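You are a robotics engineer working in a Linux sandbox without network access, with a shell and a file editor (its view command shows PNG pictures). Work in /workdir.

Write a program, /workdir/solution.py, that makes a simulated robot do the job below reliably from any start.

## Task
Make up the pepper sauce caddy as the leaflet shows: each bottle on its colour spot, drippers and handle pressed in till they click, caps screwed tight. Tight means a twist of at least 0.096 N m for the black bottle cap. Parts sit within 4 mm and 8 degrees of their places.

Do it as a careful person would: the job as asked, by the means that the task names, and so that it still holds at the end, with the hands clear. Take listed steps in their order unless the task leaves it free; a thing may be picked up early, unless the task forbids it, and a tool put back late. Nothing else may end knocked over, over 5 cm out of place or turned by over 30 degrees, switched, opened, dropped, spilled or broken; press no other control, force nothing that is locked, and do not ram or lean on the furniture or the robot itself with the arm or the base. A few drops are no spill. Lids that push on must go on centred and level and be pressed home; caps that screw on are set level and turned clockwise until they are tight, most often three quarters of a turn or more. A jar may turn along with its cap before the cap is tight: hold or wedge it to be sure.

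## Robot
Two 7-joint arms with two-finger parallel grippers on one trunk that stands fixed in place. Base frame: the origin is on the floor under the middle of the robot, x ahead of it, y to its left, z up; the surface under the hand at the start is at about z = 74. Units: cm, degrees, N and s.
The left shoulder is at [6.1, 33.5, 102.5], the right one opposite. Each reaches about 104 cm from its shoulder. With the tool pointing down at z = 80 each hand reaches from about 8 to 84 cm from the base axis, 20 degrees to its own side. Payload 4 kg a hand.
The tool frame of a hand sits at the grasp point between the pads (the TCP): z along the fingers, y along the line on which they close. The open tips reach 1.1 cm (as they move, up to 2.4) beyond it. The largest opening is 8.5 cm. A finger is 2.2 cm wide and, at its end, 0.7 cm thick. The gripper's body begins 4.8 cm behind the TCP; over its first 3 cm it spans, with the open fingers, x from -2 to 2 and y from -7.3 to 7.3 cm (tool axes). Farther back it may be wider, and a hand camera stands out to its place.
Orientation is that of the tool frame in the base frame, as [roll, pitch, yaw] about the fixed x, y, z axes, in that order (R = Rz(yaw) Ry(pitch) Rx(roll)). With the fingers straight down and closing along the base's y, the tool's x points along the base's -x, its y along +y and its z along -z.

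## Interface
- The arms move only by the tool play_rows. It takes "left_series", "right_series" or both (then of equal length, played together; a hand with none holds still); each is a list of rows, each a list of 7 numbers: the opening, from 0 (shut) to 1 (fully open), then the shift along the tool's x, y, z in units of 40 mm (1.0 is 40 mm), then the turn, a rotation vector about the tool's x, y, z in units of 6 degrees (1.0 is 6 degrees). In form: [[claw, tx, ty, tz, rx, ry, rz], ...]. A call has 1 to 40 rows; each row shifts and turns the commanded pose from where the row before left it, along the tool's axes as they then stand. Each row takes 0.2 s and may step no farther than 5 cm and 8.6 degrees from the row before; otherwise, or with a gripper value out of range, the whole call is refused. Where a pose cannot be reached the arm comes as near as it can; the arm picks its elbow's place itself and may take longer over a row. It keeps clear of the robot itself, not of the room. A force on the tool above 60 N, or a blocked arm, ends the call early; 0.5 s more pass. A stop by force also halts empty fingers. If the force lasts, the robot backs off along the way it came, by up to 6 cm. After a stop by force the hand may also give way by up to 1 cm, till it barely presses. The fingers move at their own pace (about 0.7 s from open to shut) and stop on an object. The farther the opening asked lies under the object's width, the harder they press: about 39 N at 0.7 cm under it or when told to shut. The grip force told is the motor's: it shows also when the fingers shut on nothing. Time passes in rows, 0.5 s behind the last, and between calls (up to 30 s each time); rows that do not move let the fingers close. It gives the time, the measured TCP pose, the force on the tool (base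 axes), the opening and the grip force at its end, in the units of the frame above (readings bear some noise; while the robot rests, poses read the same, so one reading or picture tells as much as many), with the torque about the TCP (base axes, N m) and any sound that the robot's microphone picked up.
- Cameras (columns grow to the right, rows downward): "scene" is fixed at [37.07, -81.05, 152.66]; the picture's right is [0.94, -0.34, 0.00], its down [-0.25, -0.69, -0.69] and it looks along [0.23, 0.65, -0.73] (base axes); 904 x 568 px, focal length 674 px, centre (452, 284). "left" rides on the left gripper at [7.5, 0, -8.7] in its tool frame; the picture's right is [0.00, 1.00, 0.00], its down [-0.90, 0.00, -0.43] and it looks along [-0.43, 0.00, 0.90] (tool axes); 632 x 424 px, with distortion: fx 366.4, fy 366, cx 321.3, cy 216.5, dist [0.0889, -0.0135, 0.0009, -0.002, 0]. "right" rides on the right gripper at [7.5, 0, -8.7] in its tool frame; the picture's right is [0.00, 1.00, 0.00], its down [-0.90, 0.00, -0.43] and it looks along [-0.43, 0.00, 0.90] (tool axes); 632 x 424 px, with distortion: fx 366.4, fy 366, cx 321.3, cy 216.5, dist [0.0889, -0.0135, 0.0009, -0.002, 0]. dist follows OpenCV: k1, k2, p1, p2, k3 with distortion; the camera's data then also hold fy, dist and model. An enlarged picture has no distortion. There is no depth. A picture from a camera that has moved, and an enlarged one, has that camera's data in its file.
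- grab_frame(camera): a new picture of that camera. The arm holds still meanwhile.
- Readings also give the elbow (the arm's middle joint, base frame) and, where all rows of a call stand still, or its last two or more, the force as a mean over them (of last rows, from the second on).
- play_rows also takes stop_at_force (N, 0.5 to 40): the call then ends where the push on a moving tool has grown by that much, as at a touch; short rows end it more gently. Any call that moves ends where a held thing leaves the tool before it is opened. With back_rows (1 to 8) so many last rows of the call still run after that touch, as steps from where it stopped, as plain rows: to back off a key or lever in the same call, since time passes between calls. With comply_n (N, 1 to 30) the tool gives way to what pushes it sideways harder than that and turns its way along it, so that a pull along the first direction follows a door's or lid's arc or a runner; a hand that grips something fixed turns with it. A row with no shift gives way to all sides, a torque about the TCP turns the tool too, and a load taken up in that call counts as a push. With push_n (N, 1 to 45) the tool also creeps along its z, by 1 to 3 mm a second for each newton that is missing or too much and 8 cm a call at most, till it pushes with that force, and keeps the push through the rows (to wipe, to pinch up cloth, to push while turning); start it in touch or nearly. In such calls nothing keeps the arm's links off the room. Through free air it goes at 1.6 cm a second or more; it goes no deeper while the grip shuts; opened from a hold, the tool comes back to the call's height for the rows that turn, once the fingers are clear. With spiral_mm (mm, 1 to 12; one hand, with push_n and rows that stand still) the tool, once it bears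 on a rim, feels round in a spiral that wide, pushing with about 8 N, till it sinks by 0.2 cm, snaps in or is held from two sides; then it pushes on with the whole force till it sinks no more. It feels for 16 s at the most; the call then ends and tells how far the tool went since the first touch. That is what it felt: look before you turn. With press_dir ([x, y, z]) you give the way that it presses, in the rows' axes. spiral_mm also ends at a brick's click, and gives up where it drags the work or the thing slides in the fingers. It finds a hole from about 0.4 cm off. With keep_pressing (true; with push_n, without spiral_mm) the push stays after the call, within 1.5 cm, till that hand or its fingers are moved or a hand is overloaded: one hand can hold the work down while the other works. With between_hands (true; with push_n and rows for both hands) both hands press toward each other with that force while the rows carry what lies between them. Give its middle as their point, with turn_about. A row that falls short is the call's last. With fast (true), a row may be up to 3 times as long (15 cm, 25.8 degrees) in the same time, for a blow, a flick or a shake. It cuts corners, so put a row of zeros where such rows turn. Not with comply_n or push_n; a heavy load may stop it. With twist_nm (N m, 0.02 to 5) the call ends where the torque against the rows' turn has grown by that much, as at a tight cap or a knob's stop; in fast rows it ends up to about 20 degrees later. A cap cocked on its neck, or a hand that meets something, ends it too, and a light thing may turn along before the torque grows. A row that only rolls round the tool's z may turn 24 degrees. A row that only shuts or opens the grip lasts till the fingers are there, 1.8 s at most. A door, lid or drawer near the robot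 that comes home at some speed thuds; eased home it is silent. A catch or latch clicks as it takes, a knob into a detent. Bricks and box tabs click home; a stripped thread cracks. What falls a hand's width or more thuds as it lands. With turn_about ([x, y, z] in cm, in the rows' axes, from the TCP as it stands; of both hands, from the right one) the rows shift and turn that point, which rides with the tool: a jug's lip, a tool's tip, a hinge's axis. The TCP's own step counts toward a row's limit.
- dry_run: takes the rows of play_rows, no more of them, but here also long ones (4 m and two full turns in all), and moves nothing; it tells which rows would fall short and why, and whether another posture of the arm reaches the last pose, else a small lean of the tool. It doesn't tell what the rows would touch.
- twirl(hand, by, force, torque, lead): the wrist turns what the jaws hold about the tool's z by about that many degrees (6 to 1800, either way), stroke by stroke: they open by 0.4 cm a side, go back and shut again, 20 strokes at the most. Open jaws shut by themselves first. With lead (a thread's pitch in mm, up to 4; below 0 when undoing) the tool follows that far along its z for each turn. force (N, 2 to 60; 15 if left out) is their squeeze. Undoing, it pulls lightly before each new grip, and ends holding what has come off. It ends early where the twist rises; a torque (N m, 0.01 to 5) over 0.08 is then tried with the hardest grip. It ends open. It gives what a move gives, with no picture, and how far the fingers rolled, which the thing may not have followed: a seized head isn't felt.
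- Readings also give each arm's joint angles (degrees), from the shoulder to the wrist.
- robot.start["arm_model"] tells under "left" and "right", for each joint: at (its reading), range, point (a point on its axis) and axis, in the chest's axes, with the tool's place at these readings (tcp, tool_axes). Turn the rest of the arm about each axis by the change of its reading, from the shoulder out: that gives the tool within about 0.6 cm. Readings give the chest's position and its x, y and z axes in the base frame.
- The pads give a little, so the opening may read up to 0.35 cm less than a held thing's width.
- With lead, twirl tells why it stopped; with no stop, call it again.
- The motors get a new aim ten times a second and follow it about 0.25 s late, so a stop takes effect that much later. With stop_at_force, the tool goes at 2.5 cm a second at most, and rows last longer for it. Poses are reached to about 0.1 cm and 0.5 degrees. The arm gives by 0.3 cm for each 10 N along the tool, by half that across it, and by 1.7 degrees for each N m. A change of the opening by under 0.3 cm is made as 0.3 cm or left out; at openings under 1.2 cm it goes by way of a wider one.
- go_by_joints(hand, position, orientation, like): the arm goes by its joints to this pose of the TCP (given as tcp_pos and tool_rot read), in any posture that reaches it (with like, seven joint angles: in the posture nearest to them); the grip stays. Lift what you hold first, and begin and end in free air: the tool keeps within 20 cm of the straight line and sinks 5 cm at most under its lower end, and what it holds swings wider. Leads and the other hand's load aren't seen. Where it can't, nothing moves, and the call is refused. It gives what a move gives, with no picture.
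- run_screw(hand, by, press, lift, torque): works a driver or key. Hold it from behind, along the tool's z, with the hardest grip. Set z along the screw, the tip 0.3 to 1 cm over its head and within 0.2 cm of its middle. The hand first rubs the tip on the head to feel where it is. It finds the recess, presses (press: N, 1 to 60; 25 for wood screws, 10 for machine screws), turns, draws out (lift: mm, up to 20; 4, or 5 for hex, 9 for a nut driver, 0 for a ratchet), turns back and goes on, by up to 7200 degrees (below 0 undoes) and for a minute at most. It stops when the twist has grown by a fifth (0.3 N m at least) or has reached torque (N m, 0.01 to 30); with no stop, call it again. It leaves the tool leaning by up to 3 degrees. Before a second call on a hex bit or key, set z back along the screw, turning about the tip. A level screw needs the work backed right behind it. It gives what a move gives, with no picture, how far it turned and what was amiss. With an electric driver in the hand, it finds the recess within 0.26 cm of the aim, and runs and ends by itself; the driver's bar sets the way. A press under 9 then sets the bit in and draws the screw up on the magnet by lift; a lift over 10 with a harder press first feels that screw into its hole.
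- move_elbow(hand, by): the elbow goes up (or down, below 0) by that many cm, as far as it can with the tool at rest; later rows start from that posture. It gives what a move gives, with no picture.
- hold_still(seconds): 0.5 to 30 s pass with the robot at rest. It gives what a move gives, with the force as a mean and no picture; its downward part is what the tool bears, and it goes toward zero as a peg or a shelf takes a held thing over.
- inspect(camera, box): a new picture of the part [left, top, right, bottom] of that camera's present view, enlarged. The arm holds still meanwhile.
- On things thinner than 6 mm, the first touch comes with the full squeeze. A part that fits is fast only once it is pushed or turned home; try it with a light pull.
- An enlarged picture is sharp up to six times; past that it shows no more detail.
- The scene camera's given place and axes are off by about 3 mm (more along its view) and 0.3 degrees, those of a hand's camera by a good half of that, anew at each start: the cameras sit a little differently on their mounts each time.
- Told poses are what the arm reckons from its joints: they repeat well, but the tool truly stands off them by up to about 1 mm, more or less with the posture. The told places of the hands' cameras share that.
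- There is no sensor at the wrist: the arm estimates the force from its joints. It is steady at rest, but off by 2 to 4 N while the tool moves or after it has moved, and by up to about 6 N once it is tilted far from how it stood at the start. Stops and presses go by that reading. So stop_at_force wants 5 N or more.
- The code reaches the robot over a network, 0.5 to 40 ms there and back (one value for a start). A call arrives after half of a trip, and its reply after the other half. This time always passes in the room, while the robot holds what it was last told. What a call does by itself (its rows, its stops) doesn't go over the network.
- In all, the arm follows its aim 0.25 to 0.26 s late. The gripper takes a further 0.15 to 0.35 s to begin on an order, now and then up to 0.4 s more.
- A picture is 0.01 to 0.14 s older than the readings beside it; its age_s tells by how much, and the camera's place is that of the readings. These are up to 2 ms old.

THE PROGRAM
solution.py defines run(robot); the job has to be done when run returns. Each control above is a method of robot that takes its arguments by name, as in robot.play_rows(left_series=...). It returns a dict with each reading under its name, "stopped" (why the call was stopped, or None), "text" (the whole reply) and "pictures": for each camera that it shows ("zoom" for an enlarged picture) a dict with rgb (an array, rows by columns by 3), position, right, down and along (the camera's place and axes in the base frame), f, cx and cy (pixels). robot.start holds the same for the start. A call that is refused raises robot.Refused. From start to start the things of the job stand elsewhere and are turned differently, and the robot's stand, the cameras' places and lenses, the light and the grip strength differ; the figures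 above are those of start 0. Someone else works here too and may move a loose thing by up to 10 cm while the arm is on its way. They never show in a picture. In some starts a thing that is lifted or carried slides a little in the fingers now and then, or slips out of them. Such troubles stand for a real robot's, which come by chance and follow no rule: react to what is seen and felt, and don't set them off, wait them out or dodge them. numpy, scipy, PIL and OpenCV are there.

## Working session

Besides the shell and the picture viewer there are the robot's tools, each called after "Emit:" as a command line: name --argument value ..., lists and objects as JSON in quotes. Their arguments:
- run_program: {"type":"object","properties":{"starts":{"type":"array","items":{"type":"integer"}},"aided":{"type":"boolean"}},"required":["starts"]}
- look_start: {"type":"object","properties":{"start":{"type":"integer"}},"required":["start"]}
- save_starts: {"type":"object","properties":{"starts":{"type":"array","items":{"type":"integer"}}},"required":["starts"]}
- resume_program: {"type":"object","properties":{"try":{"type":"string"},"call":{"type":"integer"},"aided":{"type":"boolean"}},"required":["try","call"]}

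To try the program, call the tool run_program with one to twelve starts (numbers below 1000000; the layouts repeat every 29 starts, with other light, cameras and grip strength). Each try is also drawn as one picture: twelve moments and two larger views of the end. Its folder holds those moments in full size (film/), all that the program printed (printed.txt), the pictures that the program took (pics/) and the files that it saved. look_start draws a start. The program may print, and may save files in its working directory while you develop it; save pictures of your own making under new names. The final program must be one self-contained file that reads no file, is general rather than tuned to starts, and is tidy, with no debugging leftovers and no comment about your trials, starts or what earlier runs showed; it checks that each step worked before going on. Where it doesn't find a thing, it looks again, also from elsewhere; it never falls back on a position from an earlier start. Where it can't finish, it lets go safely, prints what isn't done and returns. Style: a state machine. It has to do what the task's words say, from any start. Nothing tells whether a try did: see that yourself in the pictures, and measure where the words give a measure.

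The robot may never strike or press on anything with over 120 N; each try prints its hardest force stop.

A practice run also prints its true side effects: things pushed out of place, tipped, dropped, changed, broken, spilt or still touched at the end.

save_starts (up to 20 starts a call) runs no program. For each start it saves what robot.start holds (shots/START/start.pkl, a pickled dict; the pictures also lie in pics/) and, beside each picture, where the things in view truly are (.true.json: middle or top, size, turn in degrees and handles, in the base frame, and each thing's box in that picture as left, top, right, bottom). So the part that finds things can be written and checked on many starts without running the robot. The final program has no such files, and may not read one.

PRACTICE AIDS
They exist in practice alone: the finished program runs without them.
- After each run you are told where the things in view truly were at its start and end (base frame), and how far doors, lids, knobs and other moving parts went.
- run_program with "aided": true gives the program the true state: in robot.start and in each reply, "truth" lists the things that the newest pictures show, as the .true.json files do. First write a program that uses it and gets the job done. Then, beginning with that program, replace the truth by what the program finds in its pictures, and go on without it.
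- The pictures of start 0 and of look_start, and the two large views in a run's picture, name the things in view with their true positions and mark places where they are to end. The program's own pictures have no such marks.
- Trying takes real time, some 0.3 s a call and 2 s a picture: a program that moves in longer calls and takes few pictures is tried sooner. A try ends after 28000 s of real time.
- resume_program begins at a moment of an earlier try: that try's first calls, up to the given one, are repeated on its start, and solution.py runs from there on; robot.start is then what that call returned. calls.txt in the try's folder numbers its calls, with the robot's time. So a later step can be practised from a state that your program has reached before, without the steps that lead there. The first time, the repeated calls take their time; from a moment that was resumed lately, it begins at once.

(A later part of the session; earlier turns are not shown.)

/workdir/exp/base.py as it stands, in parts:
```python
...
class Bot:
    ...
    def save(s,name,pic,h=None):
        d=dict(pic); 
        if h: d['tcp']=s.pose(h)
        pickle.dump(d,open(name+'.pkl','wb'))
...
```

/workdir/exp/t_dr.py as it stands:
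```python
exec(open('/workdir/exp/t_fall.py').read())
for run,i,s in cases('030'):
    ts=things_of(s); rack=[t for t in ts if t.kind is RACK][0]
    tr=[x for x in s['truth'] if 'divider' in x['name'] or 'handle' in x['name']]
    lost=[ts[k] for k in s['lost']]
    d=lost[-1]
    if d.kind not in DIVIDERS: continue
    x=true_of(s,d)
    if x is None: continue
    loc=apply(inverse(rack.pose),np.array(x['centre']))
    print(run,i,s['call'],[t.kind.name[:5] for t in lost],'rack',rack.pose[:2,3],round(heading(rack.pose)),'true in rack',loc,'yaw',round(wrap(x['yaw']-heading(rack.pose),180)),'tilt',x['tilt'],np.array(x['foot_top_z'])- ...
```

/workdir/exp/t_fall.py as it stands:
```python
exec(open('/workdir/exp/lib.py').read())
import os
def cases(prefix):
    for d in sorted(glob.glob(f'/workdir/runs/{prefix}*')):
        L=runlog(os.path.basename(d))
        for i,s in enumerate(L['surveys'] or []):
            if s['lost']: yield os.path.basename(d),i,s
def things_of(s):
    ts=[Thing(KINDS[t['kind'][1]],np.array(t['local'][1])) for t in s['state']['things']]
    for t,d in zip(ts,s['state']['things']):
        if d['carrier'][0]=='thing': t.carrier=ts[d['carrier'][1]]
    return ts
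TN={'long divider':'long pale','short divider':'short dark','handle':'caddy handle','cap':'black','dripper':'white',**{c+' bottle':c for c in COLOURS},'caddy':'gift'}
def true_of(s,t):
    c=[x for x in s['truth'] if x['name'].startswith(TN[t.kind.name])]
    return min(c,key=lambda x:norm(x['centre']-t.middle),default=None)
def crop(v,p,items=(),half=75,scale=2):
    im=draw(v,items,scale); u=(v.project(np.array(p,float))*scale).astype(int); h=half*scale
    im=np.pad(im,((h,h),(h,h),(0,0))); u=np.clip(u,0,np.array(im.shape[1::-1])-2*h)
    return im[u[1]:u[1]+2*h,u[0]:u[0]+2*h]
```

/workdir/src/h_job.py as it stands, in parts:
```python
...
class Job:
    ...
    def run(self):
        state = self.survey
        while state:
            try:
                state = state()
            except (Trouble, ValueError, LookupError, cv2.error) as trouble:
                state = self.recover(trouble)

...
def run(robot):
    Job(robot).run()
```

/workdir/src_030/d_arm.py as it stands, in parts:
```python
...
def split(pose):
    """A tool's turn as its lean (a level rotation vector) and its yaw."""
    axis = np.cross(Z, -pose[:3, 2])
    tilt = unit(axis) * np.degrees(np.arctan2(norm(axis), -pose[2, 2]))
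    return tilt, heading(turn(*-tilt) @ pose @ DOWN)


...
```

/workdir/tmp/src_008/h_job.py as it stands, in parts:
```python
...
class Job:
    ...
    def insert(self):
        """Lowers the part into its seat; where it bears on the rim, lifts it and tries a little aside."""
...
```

Emit:
run_program --starts '[45,47,51,46,48,72,73,75,77,79,80,82]' --aided true

```text
start 45: the program ran to its end; ended at 527 s after 204 calls; force stops 0; side effects: none; picture: runs/031_start45/film.png
truly, at the start (base frame, cm): gift caddy middle [42.8, 18.0, 76.6], turned -68.0 degrees; long pale divider middle [60.5, 40.1, 76.6], turned -94.0 degrees; short dark divider middle [65.0, 39.8, 76.6], turned -94.0 degrees; red sauce bottle middle [44.5, 53.3, 79.6], turned 62.0 degrees; yellow sauce bottle middle [83.1, 34.7, 79.6], turned 172.0 degrees; green sauce bottle middle [46.7, 39.4, 79.6], turned 38.0 degrees; brown sauce bottle middle [57.9, 12.7, 79.6], turned 12.0 degrees; white dripper middle [48.9, -13.6, 75.0], turned 39.0 degrees; black bottle cap middle [39.7, 2.0, 75.6], turned 113.0 degrees; white dripper middle [67.6, -5.6, 75.0], turned 175.0 degrees; black bottle cap middle [57.7, 2.2, 75.6], turned 158.0 degrees; white dripper middle [62.9, 0.8, 75.0], turned -143.0 degrees; black bottle cap middle [57.6, -3.3, 75.6], turned -117.0 degrees; white dripper middle [30.1, 4.1, 75.0], turned 90.0 degrees; black bottle cap middle [49.5, -32.3, 75.6], turned 135.0 degrees; caddy handle middle [69.5, 39.5, 82.3], turned -94.0 degrees
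truly, at the end (base frame, cm): gift caddy middle [36.2, 15.9, 76.6], turned -60.0 degrees; long pale divider middle [36.2, 15.8, 77.0], turned -60.0 degrees; short dark divider middle [73.6, 36.7, 76.0], turned -23.0 degrees; red sauce bottle middle [44.5, 53.3, 79.6], turned 62.0 degrees; yellow sauce bottle middle [83.1, 34.7, 79.6], turned 172.0 degrees; green sauce bottle middle [46.7, 39.4, 79.6], turned 38.0 degrees; brown sauce bottle middle [57.9, 12.7, 79.6], turned 12.0 degrees; white dripper middle [48.9, -13.6, 75.0], turned 39.0 degrees; black bottle cap middle [39.7, 2.0, 75.6], turned 113.0 degrees; white dripper middle [67.6, -5.6, 75.0], turned 175.0 degrees; black bottle cap middle [57.7, 2.2, 75.6], turned 158.0 degrees; white dripper middle [62.9, 0.8, 75.0], turned -143.0 degrees; black bottle cap middle [57.6, -3.3, 75.6], turned -117.0 degrees; white dripper middle [30.1, 4.1, 75.0], turned 90.0 degrees; black bottle cap middle [49.5, -32.3, 75.6], turned 135.0 degrees; caddy handle middle [69.6, 39.5, 82.3], turned -94.0 degrees
Trouble: the short divider was dropped
Trouble: a fallen part lies out of reach
Trouble: a fallen part lies out of reach
Trouble: a fallen part lies out of reach
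Trouble: a fallen part lies out of reach
Trouble: a fallen part lies out of reach
Trouble: a fallen part lies out of reach
Trouble: a fallen part lies out of reach
Not done: short divider

start 47: the program ran to its end; ended at 713 s after 321 calls; force stops 0; side effects: none; picture: runs/031_start47/film.png
truly, at the start (base frame, cm): gift caddy middle [59.1, 7.6, 76.6], turned -94.0 degrees; long pale divider middle [62.3, 35.0, 76.6], turned -96.0 degrees; short dark divider middle [66.7, 34.5, 76.6], turned -96.0 degrees; red sauce bottle middle [70.1, 17.1, 79.6], turned -68.0 degrees; yellow sauce bottle middle [77.8, 45.1, 79.6], turned -168.0 degrees; green sauce bottle middle [39.4, 9.9, 79.6], turned -8.0 degrees; brown sauce bottle middle [45.4, 57.3, 79.6], turned 116.0 degrees; white dripper middle [58.1, 21.3, 75.0], turned 42.0 degrees; black bottle cap middle [48.5, 6.1, 75.6], turned -62.0 degrees; white dripper middle [69.7, -14.0, 75.0], turned -118.0 degrees; black bottle cap middle [68.8, -23.4, 75.6], turned 154.0 degrees; white dripper middle [43.1, -1.5, 75.0], turned -121.0 degrees; black bottle cap middle [67.5, -31.5, 75.6], turned 78.0 degrees; white dripper middle [34.7, -1.5, 75.0], turned 75.0 degrees; black bottle cap middle [74.2, 5.4, 75.6], turned -51.0 degrees; caddy handle middle [71.2, 34.0, 82.3], turned -96.0 degrees
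truly, at the end (base frame, cm): gift caddy middle [40.1, -12.1, 76.6], turned -180.0 degrees; long pale divider middle [40.1, -12.1, 77.0], turned -180.0 degrees; short dark divider middle [40.2, -12.1, 77.0], turned 90.0 degrees; red sauce bottle middle [70.1, 17.1, 79.6], turned -68.0 degrees; yellow sauce bottle middle [77.8, 45.1, 79.6], turned -168.0 degrees; green sauce bottle middle [39.4, 9.9, 79.6], turned -8.0 degrees; brown sauce bottle middle [45.4, 57.3, 79.6], turned 116.0 degrees; white dripper middle [58.1, 21.3, 75.0], turned 42.0 degrees; black bottle cap middle [48.5, 6.1, 75.6], turned -62.0 degrees; white dripper middle [69.7, -14.0, 75.0], turned -118.0 degrees; black bottle cap middle [68.8, -23.4, 75.6], turned 154.0 degrees; white dripper middle [43.1, -1.5, 75.0], turned -121.0 degrees; black bottle cap middle [67.5, -31.5, 75.6], turned 78.0 degrees; white dripper middle [34.7, -1.5, 75.0], turned 75.0 degrees; black bottle cap middle [74.2, 5.4, 75.6], turned -51.0 degrees; caddy handle middle [70.3, 34.1, 82.3], turned -96.0 degrees
Trouble: the long divider was dropped
Trouble: the short divider was dropped
Trouble: no clear way for the left hand

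start 51: the program ran to its end; ended at 610 s after 254 calls; force stops 0; side effects: none; picture: runs/031_start51/film.png
truly, at the start (base frame, cm): gift caddy middle [47.1, -5.3, 76.6], turned 7.0 degrees; long pale divider middle [62.5, 27.6, 76.6], turned -92.0 degrees; short dark divider middle [67.0, 27.5, 76.6], turned -92.0 degrees; red sauce bottle middle [54.5, 29.2, 79.6], turned 108.0 degrees; yellow sauce bottle middle [53.5, 38.4, 79.6], turned -34.0 degrees; green sauce bottle middle [63.5, 13.0, 79.6], turned -2.0 degrees; brown sauce bottle middle [32.6, 9.0, 79.6], turned -122.0 degrees; white dripper middle [71.3, 11.8, 75.0], turned -11.0 degrees; black bottle cap middle [41.4, 5.1, 75.6], turned 178.0 degrees; white dripper middle [34.9, -10.0, 75.0], turned 164.0 degrees; black bottle cap middle [42.1, -30.5, 75.6], turned 128.0 degrees; white dripper middle [65.1, -12.7, 75.0], turned 33.0 degrees; black bottle cap middle [51.3, -25.6, 75.6], turned 101.0 degrees; white dripper middle [68.7, 2.0, 75.0], turned 12.0 degrees; black bottle cap middle [59.6, -40.5, 75.6], turned 122.0 degrees; caddy handle middle [71.5, 27.3, 82.3], turned -92.0 degrees
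truly, at the end (base frame, cm): gift caddy middle [47.1, -5.3, 76.6], turned 8.0 degrees; long pale divider middle [47.2, -5.4, 77.0], turned 8.0 degrees; short dark divider middle [67.0, 27.2, 76.7], turned -167.0 degrees; red sauce bottle middle [54.5, 29.2, 79.6], turned 108.0 degrees; yellow sauce bottle middle [53.5, 38.4, 79.6], turned -34.0 degrees; green sauce bottle middle [63.5, 13.0, 79.6], turned -2.0 degrees; brown sauce bottle middle [32.6, 9.0, 79.6], turned -122.0 degrees; white dripper middle [71.3, 11.8, 75.0], turned -11.0 degrees; white dripper middle [34.9, -10.0, 75.0], turned 164.0 degrees; white dripper middle [65.1, -12.7, 75.0], turned 33.0 degrees; black bottle cap middle [51.3, -25.6, 75.6], turned 101.0 degrees; white dripper middle [68.7, 2.0, 75.0], turned 12.0 degrees; black bottle cap middle [59.6, -40.5, 75.6], turned 122.0 degrees; caddy handle middle [70.8, 32.1, 82.3], turned -98.0 degrees
Trouble: the long divider was dropped
Trouble: the short divider was dropped
Trouble: a fallen part lies out of reach
Trouble: a fallen part lies out of reach
Trouble: a fallen part lies out of reach
Trouble: a fallen part lies out of reach
Trouble: a fallen part lies out of reach
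Trouble: a fallen part lies out of reach
Not done: short divider

start 46: the program ran to its end; ended at 543 s after 224 calls; force stops 0; side effects: none; picture: runs/031_start46/film.png
truly, at the start (base frame, cm): gift caddy middle [50.0, 15.0, 76.6], turned 137.0 degrees; long pale divider middle [64.4, 42.1, 76.6], turned -101.0 degrees; short dark divider middle [68.9, 41.2, 76.6], turned -101.0 degrees; red sauce bottle middle [73.0, 11.9, 79.6], turned -50.0 degrees; yellow sauce bottle middle [54.8, 41.3, 79.6], turned 28.0 degrees; green sauce bottle middle [54.7, 31.7, 79.6], turned -158.0 degrees; brown sauce bottle middle [49.5, 57.7, 79.6], turned 104.0 degrees; white dripper middle [63.5, 2.6, 75.0], turned -116.0 degrees; black bottle cap middle [36.9, -16.5, 75.6], turned -75.0 degrees; white dripper middle [72.2, -5.0, 75.0], turned 137.0 degrees; black bottle cap middle [38.3, -1.9, 75.6], turned -176.0 degrees; white dripper middle [46.9, -31.5, 75.0], turned 157.0 degrees; black bottle cap middle [52.3, -15.0, 75.6], turned -14.0 degrees; white dripper middle [69.1, -11.5, 75.0], turned 175.0 degrees; black bottle cap middle [46.7, -15.1, 75.6], turned -48.0 degrees; caddy handle middle [73.3, 40.4, 82.3], turned -101.0 degrees
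truly, at the end (base frame, cm): gift caddy middle [46.1, 6.0, 76.6], turned 120.0 degrees; long pale divider middle [46.1, 6.0, 77.0], turned 120.0 degrees; short dark divider middle [72.3, 38.4, 76.8], turned -130.0 degrees; red sauce bottle middle [73.0, 11.9, 79.6], turned -50.0 degrees; yellow sauce bottle middle [54.8, 41.3, 79.6], turned 28.0 degrees; green sauce bottle middle [54.7, 31.7, 79.6], turned -158.0 degrees; brown sauce bottle middle [49.5, 57.7, 79.6], turned 104.0 degrees; white dripper middle [63.5, 2.6, 75.0], turned -116.0 degrees; black bottle cap middle [36.9, -16.5, 75.6], turned -75.0 degrees; white dripper middle [72.2, -5.0, 75.0], turned 137.0 degrees; black bottle cap middle [38.3, -1.9, 75.6], turned -176.0 degrees; white dripper middle [46.9, -31.5, 75.0], turned 157.0 degrees; black bottle cap middle [52.3, -15.0, 75.6], turned -14.0 degrees; white dripper middle [69.1, -11.5, 75.0], turned 175.0 degrees; black bottle cap middle [46.7, -15.1, 75.6], turned -48.0 degrees; caddy handle middle [73.3, 40.4, 82.3], turned -101.0 degrees
Trouble: the long divider was dropped
Trouble: the short divider was dropped
Trouble: a fallen part lies out of reach
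Trouble: a fallen part lies out of reach
Trouble: a fallen part lies out of reach
Trouble: a fallen part lies out of reach
Trouble: a fallen part lies out of reach
Trouble: a fallen part lies out of reach
Trouble: a fallen part lies out of reach
Not done: short divider

start 48: the program ran to its end; ended at 642 s after 327 calls; force stops 0; side effects: none; picture: runs/031_start48/film.png
truly, at the start (base frame, cm): gift caddy middle [66.0, -8.0, 76.6], turned 84.0 degrees; long pale divider middle [63.4, 16.5, 76.6], turned -122.0 degrees; short dark divider middle [67.3, 14.1, 76.6], turned -122.0 degrees; red sauce bottle middle [43.7, -11.1, 79.6], turned -116.0 degrees; yellow sauce bottle middle [51.6, 34.9, 79.6], turned 132.0 degrees; green sauce bottle middle [83.3, 22.4, 79.6], turned 114.0 degrees; brown sauce bottle middle [43.9, 13.0, 79.6], turned -4.0 degrees; white dripper middle [50.0, -17.6, 75.0], turned -10.0 degrees; black bottle cap middle [78.2, -23.2, 75.6], turned 114.0 degrees; white dripper middle [47.7, -24.4, 75.0], turned -175.0 degrees; black bottle cap middle [68.0, -21.7, 75.6], turned 98.0 degrees; white dripper middle [73.4, -21.7, 75.0], turned -29.0 degrees; black bottle cap middle [77.6, -34.7, 75.6], turned 39.0 degrees; white dripper middle [70.8, -55.9, 75.0], turned -154.0 degrees; black bottle cap middle [62.4, -23.9, 75.6], turned -138.0 degrees; caddy handle middle [71.1, 11.8, 82.3], turned -122.0 degrees
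truly, at the end (base frame, cm): gift caddy middle [55.7, -6.2, 76.6], turned 120.0 degrees; long pale divider middle [55.7, -6.1, 77.0], turned -60.0 degrees; short dark divider middle [55.7, -6.1, 77.0], turned -150.0 degrees; red sauce bottle middle [43.7, -11.1, 79.6], turned -116.0 degrees; yellow sauce bottle middle [51.6, 34.9, 79.6], turned 132.0 degrees; green sauce bottle middle [83.3, 22.4, 79.6], turned 114.0 degrees; brown sauce bottle middle [43.9, 13.0, 79.6], turned -4.0 degrees; white dripper middle [50.0, -17.6, 75.0], turned -10.0 degrees; black bottle cap middle [78.2, -23.2, 75.6], turned 114.0 degrees; white dripper middle [47.7, -24.4, 75.0], turned -175.0 degrees; black bottle cap middle [68.0, -21.7, 75.6], turned 98.0 degrees; white dripper middle [73.4, -21.7, 75.0], turned -29.0 degrees; black bottle cap middle [77.6, -34.7, 75.6], turned 39.0 degrees; white dripper middle [70.8, -55.9, 75.0], turned -154.0 degrees; black bottle cap middle [62.4, -23.9, 75.6], turned -138.0 degrees; caddy handle middle [71.0, 11.8, 82.3], turned -122.0 degrees
Trouble: the long divider was dropped
Trouble: the caddy is not where it was
Trouble: the short divider was dropped
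Trouble: the short divider is not plain to see in the fingers

start 72: the program ran to its end; ended at 315 s after 158 calls; force stops 0; side effects: none; picture: runs/031_start72/film.png
truly, at the start (base frame, cm): gift caddy middle [43.2, 5.7, 76.6], turned 9.0 degrees; long pale divider middle [55.9, 26.5, 76.6], turned -78.0 degrees; short dark divider middle [60.3, 27.5, 76.6], turned -78.0 degrees; red sauce bottle middle [41.9, 39.4, 79.6], turned -22.0 degrees; yellow sauce bottle middle [79.0, 38.6, 79.6], turned 129.0 degrees; green sauce bottle middle [43.7, 25.4, 79.6], turned -172.0 degrees; brown sauce bottle middle [45.2, 49.5, 79.6], turned -156.0 degrees; white dripper middle [75.1, -6.9, 75.0], turned -38.0 degrees; black bottle cap middle [58.1, 3.6, 75.6], turned 101.0 degrees; white dripper middle [56.9, -9.5, 75.0], turned 20.0 degrees; black bottle cap middle [65.0, -35.7, 75.6], turned 0.0 degrees; white dripper middle [65.1, -24.4, 75.0], turned -153.0 degrees; black bottle cap middle [39.7, -8.8, 75.6], turned -31.0 degrees; white dripper middle [54.3, -29.8, 75.0], turned 72.0 degrees; black bottle cap middle [48.7, -10.4, 75.6], turned 20.0 degrees; caddy handle middle [64.7, 28.4, 82.3], turned -78.0 degrees
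truly, at the end (base frame, cm): gift caddy middle [43.2, 5.7, 76.6], turned 9.0 degrees; long pale divider middle [43.2, 5.8, 77.0], turned -171.0 degrees; short dark divider middle [43.2, 5.7, 77.0], turned 99.0 degrees; red sauce bottle middle [41.9, 39.4, 79.6], turned -22.0 degrees; yellow sauce bottle middle [79.0, 38.6, 79.6], turned 129.0 degrees; green sauce bottle middle [43.7, 25.4, 79.6], turned -172.0 degrees; brown sauce bottle middle [45.2, 49.5, 79.6], turned -156.0 degrees; white dripper middle [75.1, -6.9, 75.0], turned -38.0 degrees; black bottle cap middle [58.1, 3.6, 75.6], turned 101.0 degrees; white dripper middle [56.9, -9.5, 75.0], turned 20.0 degrees; black bottle cap middle [65.0, -35.7, 75.6], turned 0.0 degrees; white dripper middle [65.1, -24.4, 75.0], turned -153.0 degrees; black bottle cap middle [39.7, -8.8, 75.6], turned -31.0 degrees; white dripper middle [54.3, -29.8, 75.0], turned 72.0 degrees; black bottle cap middle [48.7, -10.4, 75.6], turned 20.0 degrees; caddy handle middle [64.7, 28.4, 82.3], turned -78.0 degrees
Trouble: the short divider was dropped

start 73: the program ran to its end; ended at 416 s after 203 calls; force stops 0; side effects: none; picture: runs/031_start73/film.png
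truly, at the start (base frame, cm): gift caddy middle [59.3, -3.5, 76.6], turned 75.0 degrees; long pale divider middle [74.2, 23.5, 76.6], turned -115.0 degrees; short dark divider middle [78.3, 21.6, 76.6], turned -115.0 degrees; red sauce bottle middle [54.8, 33.4, 79.6], turned 167.0 degrees; yellow sauce bottle middle [45.7, 31.9, 79.6], turned 45.0 degrees; green sauce bottle middle [73.4, -11.3, 79.6], turned 101.0 degrees; brown sauce bottle middle [44.2, -0.5, 79.6], turned 50.0 degrees; white dripper middle [72.0, -29.6, 75.0], turned -85.0 degrees; black bottle cap middle [46.7, -15.5, 75.6], turned 97.0 degrees; white dripper middle [47.5, -23.0, 75.0], turned 102.0 degrees; black bottle cap middle [66.7, -21.6, 75.6], turned -160.0 degrees; white dripper middle [65.9, -29.5, 75.0], turned 92.0 degrees; black bottle cap middle [71.2, -34.1, 75.6], turned 105.0 degrees; white dripper middle [34.6, -15.0, 75.0], turned -139.0 degrees; black bottle cap middle [51.5, -38.4, 75.6], turned 97.0 degrees; caddy handle middle [82.3, 19.7, 82.3], turned -115.0 degrees
truly, at the end (base frame, cm): gift caddy middle [55.8, 0.1, 76.6], turned -90.0 degrees; long pale divider middle [55.9, 0.1, 77.0], turned 90.0 degrees; short dark divider middle [55.9, 0.1, 77.0], turned 180.0 degrees; red sauce bottle middle [54.8, 33.4, 79.6], turned 167.0 degrees; yellow sauce bottle middle [45.7, 31.9, 79.6], turned 45.0 degrees; green sauce bottle middle [73.4, -11.3, 79.6], turned 101.0 degrees; brown sauce bottle middle [44.2, -0.5, 79.6], turned 50.0 degrees; white dripper middle [72.0, -29.6, 75.0], turned -85.0 degrees; black bottle cap middle [46.7, -15.5, 75.6], turned 97.0 degrees; white dripper middle [47.5, -23.0, 75.0], turned 102.0 degrees; black bottle cap middle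 [66.7, -21.6, 75.6], turned -160.0 degrees; white dripper middle [65.9, -29.5, 75.0], turned 92.0 degrees; black bottle cap middle [71.2, -34.1, 75.6], turned 105.0 degrees; white dripper middle [34.6, -15.0, 75.0], turned -139.0 degrees; black bottle cap middle [51.5, -38.4, 75.6], turned 97.0 degrees; caddy handle middle [82.5, 19.6, 82.3], turned -115.0 degrees
Trouble: the long divider was dropped
Trouble: the short divider was dropped

start 75: the program ran to its end; ended at 319 s after 176 calls; force stops 0; side effects: none; picture: runs/031_start75/film.png
truly, at the start (base frame, cm): gift caddy middle [50.0, 15.0, 76.6], turned 137.0 degrees; long pale divider middle [64.4, 42.1, 76.6], turned -101.0 degrees; short dark divider middle [68.8, 41.3, 76.6], turned -101.0 degrees; red sauce bottle middle [73.0, 11.9, 79.6], turned -50.0 degrees; yellow sauce bottle middle [54.8, 41.3, 79.6], turned 28.0 degrees; green sauce bottle middle [54.7, 31.7, 79.6], turned -158.0 degrees; brown sauce bottle middle [49.5, 57.7, 79.6], turned 104.0 degrees; white dripper middle [63.5, 2.6, 75.0], turned -116.0 degrees; black bottle cap middle [36.9, -16.5, 75.6], turned -75.0 degrees; white dripper middle [72.2, -5.0, 75.0], turned 137.0 degrees; black bottle cap middle [38.3, -1.9, 75.6], turned -176.0 degrees; white dripper middle [46.9, -31.5, 75.0], turned 157.0 degrees; black bottle cap middle [52.3, -15.0, 75.6], turned -14.0 degrees; white dripper middle [69.1, -11.5, 75.0], turned 175.0 degrees; black bottle cap middle [46.7, -15.1, 75.6], turned -48.0 degrees; caddy handle middle [73.3, 40.4, 82.3], turned -101.0 degrees
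truly, at the end (base frame, cm): gift caddy middle [45.9, 8.1, 76.6], turned 120.0 degrees; long pale divider middle [45.9, 8.1, 77.0], turned -60.0 degrees; short dark divider middle [46.0, 8.1, 77.0], turned -150.0 degrees; red sauce bottle middle [73.0, 11.9, 79.6], turned -50.0 degrees; yellow sauce bottle middle [54.8, 41.3, 79.6], turned 28.0 degrees; green sauce bottle middle [54.7, 31.7, 79.6], turned -158.0 degrees; brown sauce bottle middle [49.5, 57.7, 79.6], turned 104.0 degrees; white dripper middle [63.5, 2.6, 75.0], turned -116.0 degrees; black bottle cap middle [36.9, -16.5, 75.6], turned -75.0 degrees; white dripper middle [72.2, -5.0, 75.0], turned 137.0 degrees; black bottle cap middle [38.3, -1.9, 75.6], turned -176.0 degrees; white dripper middle [46.9, -31.5, 75.0], turned 157.0 degrees; black bottle cap middle [52.3, -15.0, 75.6], turned -14.0 degrees; white dripper middle [69.1, -11.5, 75.0], turned 175.0 degrees; black bottle cap middle [46.7, -15.1, 75.6], turned -48.0 degrees; caddy handle middle [73.1, 40.4, 82.3], turned -101.0 degrees
Trouble: the short divider was dropped

start 77: the program ran to its end; ended at 437 s after 206 calls; force stops 0; side effects: none; picture: runs/031_start77/film.png
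truly, at the start (base frame, cm): gift caddy middle [66.0, -8.0, 76.6], turned 84.0 degrees; long pale divider middle [63.4, 16.5, 76.6], turned -122.0 degrees; short dark divider middle [67.3, 14.1, 76.6], turned -122.0 degrees; red sauce bottle middle [43.7, -11.1, 79.6], turned -116.0 degrees; yellow sauce bottle middle [51.6, 34.9, 79.6], turned 132.0 degrees; green sauce bottle middle [83.3, 22.4, 79.6], turned 114.0 degrees; brown sauce bottle middle [43.9, 13.0, 79.6], turned -4.0 degrees; white dripper middle [50.0, -17.6, 75.0], turned -10.0 degrees; black bottle cap middle [78.2, -23.2, 75.6], turned 114.0 degrees; white dripper middle [47.7, -24.4, 75.0], turned -175.0 degrees; black bottle cap middle [68.0, -21.7, 75.6], turned 98.0 degrees; white dripper middle [73.4, -21.7, 75.0], turned -29.0 degrees; black bottle cap middle [77.6, -34.7, 75.6], turned 39.0 degrees; white dripper middle [70.8, -55.9, 75.0], turned -154.0 degrees; black bottle cap middle [62.4, -23.9, 75.6], turned -138.0 degrees; caddy handle middle [71.1, 11.8, 82.3], turned -122.0 degrees
truly, at the end (base frame, cm): gift caddy middle [51.8, 0.1, 76.6], turned 121.0 degrees; long pale divider middle [51.8, 0.1, 77.0], turned -60.0 degrees; short dark divider middle [51.8, 0.0, 77.0], turned -150.0 degrees; red sauce bottle middle [43.7, -11.1, 79.6], turned -116.0 degrees; yellow sauce bottle middle [51.6, 34.9, 79.6], turned 132.0 degrees; green sauce bottle middle [83.3, 22.4, 79.6], turned 114.0 degrees; brown sauce bottle middle [43.9, 13.0, 79.6], turned -4.0 degrees; white dripper middle [50.0, -17.6, 75.0], turned -10.0 degrees; black bottle cap middle [78.2, -23.2, 75.6], turned 114.0 degrees; white dripper middle [47.7, -24.4, 75.0], turned -175.0 degrees; black bottle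 cap middle [68.0, -21.7, 75.6], turned 98.0 degrees; white dripper middle [73.4, -21.7, 75.0], turned -29.0 degrees; black bottle cap middle [77.6, -34.7, 75.6], turned 39.0 degrees; white dripper middle [70.8, -55.9, 75.0], turned -154.0 degrees; black bottle cap middle [62.4, -23.9, 75.6], turned -138.0 degrees; caddy handle middle [70.8, 11.8, 82.3], turned -124.0 degrees
Trouble: the short divider was dropped

start 79: the program ran to its end; ended at 560 s after 229 calls; force stops 0; side effects: none; picture: runs/031_start79/film.png
truly, at the start (base frame, cm): gift caddy middle [48.9, 21.7, 76.6], turned 127.0 degrees; long pale divider middle [62.5, 27.0, 76.6], turned -90.0 degrees; short dark divider middle [67.0, 27.0, 76.6], turned -90.0 degrees; red sauce bottle middle [84.9, 21.0, 79.6], turned 43.0 degrees; yellow sauce bottle middle [51.6, 37.7, 79.6], turned -113.0 degrees; green sauce bottle middle [65.7, 9.1, 79.6], turned -178.0 degrees; brown sauce bottle middle [46.0, 48.6, 79.6], turned 123.0 degrees; white dripper middle [53.3, -14.6, 75.0], turned -92.0 degrees; black bottle cap middle [56.6, -7.8, 75.6], turned 74.0 degrees; white dripper middle [44.3, -35.2, 75.0], turned 139.0 degrees; black bottle cap middle [71.3, 3.4, 75.6], turned 155.0 degrees; white dripper middle [47.1, -1.3, 75.0], turned 174.0 degrees; black bottle cap middle [54.1, -35.6, 75.6], turned 106.0 degrees; white dripper middle [40.0, -21.4, 75.0], turned 1.0 degrees; black bottle cap middle [67.7, -27.7, 75.6], turned -59.0 degrees; caddy handle middle [71.5, 27.0, 82.3], turned -90.0 degrees
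truly, at the end (base frame, cm): gift caddy middle [42.1, 10.0, 76.6], turned 60.0 degrees; long pale divider middle [42.0, 10.0, 77.0], turned -120.0 degrees; short dark divider middle [70.6, 28.4, 76.8], turned -89.0 degrees; red sauce bottle middle [84.9, 21.0, 79.6], turned 43.0 degrees; yellow sauce bottle middle [51.6, 37.7, 79.6], turned -113.0 degrees; green sauce bottle middle [65.7, 9.1, 79.6], turned -178.0 degrees; brown sauce bottle middle [46.0, 48.6, 79.6], turned 123.0 degrees; white dripper middle [53.3, -14.6, 75.0], turned -92.0 degrees; black bottle cap middle [56.6, -7.8, 75.6], turned 74.0 degrees; white dripper middle [44.3, -35.2, 75.0], turned 139.0 degrees; black bottle cap middle [71.3, 3.4, 75.6], turned 155.0 degrees; white dripper middle [47.1, -1.3, 75.0], turned 174.0 degrees; black bottle cap middle [54.1, -35.6, 75.6], turned 106.0 degrees; white dripper middle [40.0, -21.4, 75.0], turned 1.0 degrees; black bottle cap middle [67.7, -27.7, 75.6], turned -59.0 degrees; caddy handle middle [71.4, 27.0, 82.3], turned -90.0 degrees
Trouble: the short divider was dropped
Trouble: a fallen part lies out of reach
Trouble: a fallen part lies out of reach
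Trouble: a fallen part lies out of reach
Trouble: the short divider is not where it was
Trouble: a fallen part lies out of reach
Trouble: a fallen part lies out of reach
Trouble: a fallen part lies out of reach
Trouble: no clear grip on the short divider
Not done: short divider

start 80: the program ran to its end; ended at 245 s after 132 calls; force stops 0; side effects: none; picture: runs/031_start80/film.png
truly, at the start (base frame, cm): gift caddy middle [47.1, -5.3, 76.6], turned 7.0 degrees; long pale divider middle [62.5, 27.6, 76.6], turned -92.0 degrees; short dark divider middle [67.0, 27.5, 76.6], turned -92.0 degrees; red sauce bottle middle [54.5, 29.2, 79.6], turned 108.0 degrees; yellow sauce bottle middle [53.5, 38.4, 79.6], turned -34.0 degrees; green sauce bottle middle [63.5, 13.0, 79.6], turned -2.0 degrees; brown sauce bottle middle [32.6, 9.0, 79.6], turned -122.0 degrees; white dripper middle [71.3, 11.8, 75.0], turned -11.0 degrees; black bottle cap middle [41.4, 5.1, 75.6], turned 178.0 degrees; white dripper middle [34.9, -10.0, 75.0], turned 164.0 degrees; black bottle cap middle [42.1, -30.5, 75.6], turned 128.0 degrees; white dripper middle [65.1, -12.7, 75.0], turned 33.0 degrees; black bottle cap middle [51.3, -25.6, 75.6], turned 101.0 degrees; white dripper middle [68.7, 2.0, 75.0], turned 12.0 degrees; black bottle cap middle [59.6, -40.5, 75.6], turned 122.0 degrees; caddy handle middle [71.5, 27.3, 82.3], turned -92.0 degrees
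truly, at the end (base frame, cm): gift caddy middle [47.1, -5.2, 76.6], turned 7.0 degrees; long pale divider middle [47.1, -5.2, 77.0], turned -173.0 degrees; short dark divider middle [47.1, -5.2, 77.0], turned 97.0 degrees; red sauce bottle middle [54.5, 29.2, 79.6], turned 108.0 degrees; yellow sauce bottle middle [53.5, 38.4, 79.6], turned -34.0 degrees; green sauce bottle middle [63.5, 13.0, 79.6], turned -2.0 degrees; brown sauce bottle middle [32.6, 9.0, 79.6], turned -122.0 degrees; white dripper middle [71.3, 11.8, 75.0], turned -11.0 degrees; black bottle cap middle [41.4, 5.1, 75.6], turned 178.0 degrees; white dripper middle [34.9, -10.0, 75.0], turned 164.0 degrees; black bottle cap middle [42.1, -30.5, 75.6], turned 128.0 degrees; white dripper middle [65.1, -12.7, 75.0], turned 33.0 degrees; black bottle cap middle [51.3, -25.6, 75.6], turned 101.0 degrees; white dripper middle [68.7, 2.0, 75.0], turned 12.0 degrees; black bottle cap middle [59.6, -40.5, 75.6], turned 122.0 degrees; caddy handle middle [71.6, 27.3, 82.3], turned -92.0 degrees
Trouble: the long divider was dropped
Trouble: the short divider was dropped

start 82: the program ran to its end; ended at 371 s after 194 calls; force stops 0; side effects: none; picture: runs/031_start82/film.png
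truly, at the start (base frame, cm): gift caddy middle [65.5, -11.6, 76.6], turned 102.0 degrees; long pale divider middle [68.1, 17.9, 76.6], turned -82.0 degrees; short dark divider middle [72.6, 18.5, 76.6], turned -82.0 degrees; red sauce bottle middle [38.2, -2.8, 79.6], turned -123.0 degrees; yellow sauce bottle middle [52.0, 33.5, 79.6], turned 118.0 degrees; green sauce bottle middle [50.9, -19.2, 79.6], turned -169.0 degrees; brown sauce bottle middle [56.7, 6.0, 79.6], turned -119.0 degrees; white dripper middle [45.6, -3.7, 75.0], turned -125.0 degrees; black bottle cap middle [55.3, -56.7, 75.6], turned -170.0 degrees; white dripper middle [67.6, -40.7, 75.0], turned -145.0 degrees; black bottle cap middle [75.0, -50.1, 75.6], turned -90.0 degrees; white dripper middle [51.6, -1.0, 75.0], turned 134.0 degrees; black bottle cap middle [42.1, -27.6, 75.6], turned 153.0 degrees; white dripper middle [65.8, -27.8, 75.0], turned 44.0 degrees; black bottle cap middle [51.4, -26.7, 75.6], turned -70.0 degrees; caddy handle middle [77.0, 19.1, 82.3], turned -82.0 degrees
truly, at the end (base frame, cm): gift caddy middle [40.1, 9.9, 76.6], turned 150.0 degrees; long pale divider middle [40.1, 10.0, 77.0], turned -30.0 degrees; short dark divider middle [40.0, 9.9, 77.0], turned 60.0 degrees; red sauce bottle middle [38.2, -2.8, 79.6], turned -123.0 degrees; yellow sauce bottle middle [52.0, 33.5, 79.6], turned 118.0 degrees; green sauce bottle middle [50.9, -19.2, 79.6], turned -169.0 degrees; brown sauce bottle middle [56.7, 6.0, 79.6], turned -119.0 degrees; white dripper middle [45.6, -3.7, 75.0], turned -125.0 degrees; black bottle cap middle [55.3, -56.7, 75.6], turned -170.0 degrees; white dripper middle [67.6, -40.7, 75.0], turned -145.0 degrees; black bottle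 cap middle [75.0, -50.1, 75.6], turned -90.0 degrees; white dripper middle [51.6, -1.0, 75.0], turned 134.0 degrees; black bottle cap middle [42.1, -27.6, 75.6], turned 153.0 degrees; white dripper middle [65.8, -27.8, 75.0], turned 44.0 degrees; black bottle cap middle [51.4, -26.7, 75.6], turned -70.0 degrees; caddy handle middle [77.1, 19.1, 82.3], turned -82.0 degrees
Trouble: the short divider was dropped
```

```bash
cd /workdir; sed -i "s/cases('030')/cases(sys.argv[1])/" exp/t_dr.py; python3 - <<'EOF' > tmp/o.txt
import subprocess,re
out=subprocess.run('python3 exp/t_dr.py 031',shell=True,capture_output=True,text=True).stdout
last=None
for l in out.split('\n'):
    key=(l[:12],re.sub(r'.*true in rack','',l).split('| before')[0])
    if key!=last: print(re.sub(r"\['.*'\] ",'',l.split('| before')[0]))
    last=key
EOF
cat tmp/o.txt; python3 - <<'EOF'
import sys; sys.path.insert(0,'/workdir')
import glob,numpy as np
from PIL import Image
ims=[]
for s in (45,46,79,51):
    p=sorted(glob.glob(f'/workdir/runs/031_start{s}/pics/*.png'))
    p=[x for x in p if 'zoom' not in x and 'scene' not in x]
    ims+= [np.array(Image.open(x).convert('RGB').resize((474,318))) for x in p[-4:]]
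Image.fromarray(np.vstack([np.hstack(ims[i:i+4]) for i in range(0,16,4)])).save('/workdir/tmp/a.png')
EOF
```

```text
031_start45 1 100 rack [65.03 39.85] -94 true in rack [2.56 8.76 2.  ] yaw 71 tilt 95 [0. 4.] 
031_start46 1 71 rack [68.79 41.35] -101 true in rack [ 0.12 -4.45  2.6 ] yaw 0 tilt 0 [0.4 4.8] 
031_start46 2 119 rack [68.79 41.35] -101 true in rack [2.22 4.02 2.8 ] yaw -29 tilt 90 [2.4 3.2] 
031_start47 1 72 rack [66.66 34.56] -96 true in rack [-0.06 -4.59  2.  ] yaw 0 tilt 90 [1.6 2.4] 
031_start47 2 89 rack [66.66 34.56] -96 true in rack [-12.95  -6.34   0.7 ] yaw 14 tilt 90 [0.  1.3] 
031_start47 3 89 rack [66.48 34.63] -96 true in rack [-12.89  -6.18   0.7 ] yaw 14 tilt 90 [0.  1.3] 
031_start47 4 165 rack [66.48 34.63] -96 true in rack [-1.74 12.91  0.4 ] yaw 28 tilt 90 [0.  0.8] 
031_start47 5 185 rack [66.48 34.63] -96 true in rack [ 2.2  11.72  0.4 ] yaw 27 tilt 90 [0.  0.8] 
031_start47 8 243 rack [66.48 34.63] -96 true in rack [11.96 12.66  0.4 ] yaw 25 tilt 90 [0.  0.8] 
031_start48 1 72 rack [67.28 14.23] -122 true in rack [ 0.07 -4.05  2.  ] yaw -4 tilt 90 [1.6 2.4] 
031_start48 2 89 rack [67.28 14.23] -122 true in rack [-12.91  -4.53   0.7 ] yaw 2 tilt 90 [0.  1.3] 
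031_start48 3 89 rack [67.33 14.23] -122 true in rack [-12.86  -4.65   0.7 ] yaw 2 tilt 90 [0.  1.3] 
031_start48 5 186 rack [67.33 14.23] -122 true in rack [ 3.44 -1.3   2.  ] yaw 0 tilt 109 [0.9 3.1] 
031_start48 6 205 rack [67.33 14.23] -122 true in rack [-12.27  -1.45   0.7 ] yaw 2 tilt 90 [0.  1.3] 
031_start48 7 205 rack [67.32 14.22] -122 true in rack [-12.29  -1.38   0.7 ] yaw 2 tilt 90 [0.  1.3] 
031_start51 1 56 rack [66.79 27.49] -92 true in rack [-0.08 -4.39  2.6 ] yaw 1 tilt 0 [0.4 4.8] 
031_start51 2 100 rack [66.79 27.49] -92 true in rack [-2.74  0.93  2.3 ] yaw -24 tilt 80 [1.2 3.5] 
031_start51 3 118 rack [66.79 27.49] -92 true in rack [-14.23   0.51   2.4 ] yaw -34 tilt 80 [1.1 3.6] 
031_start51 4 118 rack [66.36 38.96] -100 true in rack [-2.93  0.85  2.4 ] yaw -26 tilt 80 [1.1 3.6] 
031_start51 5 138 rack [66.36 38.96] -100 true in rack [11.48  2.66  2.7 ] yaw -67 tilt 86 [1.2 4.2] 
031_start51 6 138 rack [65.41 32.95] -98 true in rack [5.48 2.37 2.7 ] yaw -69 tilt 86 [1.2 4.2] 
031_start72 1 79 rack [60.23 27.45] -78 true in rack [-3.08  2.07  2.6 ] yaw 10 tilt 78 [1.6 3.7] 
031_start72 2 97 rack [60.23 27.45] -78 true in rack [-12.49  -0.3    0.7 ] yaw 6 tilt 90 [0.  1.3] 
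031_start72 3 97 rack [60.12 27.48] -78 true in rack [-12.44  -0.23   0.7 ] yaw 6 tilt 90 [0.  1.3] 
031_start73 1 73 rack [78.39 21.58] -115 true in rack [ 0.53 -6.81  1.4 ] yaw 0 tilt 120 [0.  2.9] 
031_start73 2 92 rack [78.39 21.58] -115 true in rack [  2.49 -11.2    0.4 ] yaw 0 tilt 90 [0.  0.8] 
031_start73 3 92 rack [78.52 21.58] -115 true in rack [  2.51 -11.32   0.4 ] yaw 0 tilt 90 [0.  0.8] 
031_start73 4 177 rack [78.52 21.58] -115 true in rack [ 0.48 -0.13  2.6 ] yaw -1 tilt 0 [0.4 4.8] 
031_start75 1 98 rack [68.69 41.21] -101 true in rack [ 3.65 -1.92  2.  ] yaw -36 tilt 90 [1.6 2.4] 
031_start77 1 100 rack [67.26 14.11] -122 true in rack [ 5.41 10.68  1.7 ] yaw -68 tilt 85 [0.  3.5] 
031_start77 2 122 rack [67.26 14.11] -122 true in rack [ 6.39 11.76  0.4 ] yaw -68 tilt 90 [0.  0.8] 
031_start77 3 122 rack [67.12 14.2 ] -124 true in rack [ 5.86 12.19  0.4 ] yaw -66 tilt 90 [0.  0.8] 
031_start77 4 142 rack [67.12 14.2 ] -124 true in rack [12.64 13.42  0.4 ] yaw -61 tilt 90 [0.  0.8] 
031_start77 5 142 rack [67.08 14.17] -124 true in rack [12.65 13.38  0.4 ] yaw -61 tilt 90 [0.  0.8] 
031_start79 1 90 rack [66.79 26.96] -90 true in rack [-1.41  3.82  2.8 ] yaw 1 tilt 90 [2.4 3.2] 
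031_start80 1 56 rack [66.93 27.54] -92 true in rack [ 0.07 -4.43  2.6 ] yaw 0 tilt 0 [0.4 4.8] 
031_start80 2 109 rack [66.93 27.54] -92 true in rack [-0.56  0.15  2.6 ] yaw 0 tilt 0 [0.4 4.8] 
031_start82 1 106 rack [72.65 18.53] -82 true in rack [-6.46 -8.12  1.2 ] yaw -26 tilt 113 [0.  2.4] 
031_start82 2 126 rack [72.65 18.53] -82 true in rack [ -5.08 -13.37   0.4 ] yaw -26 tilt 90 [0.  0.8] 
031_start82 3 126 rack [72.7  18.55] -82 true in rack [ -5.11 -13.41   0.4 ] yaw -26 tilt 90 [0.  0.8] 
```

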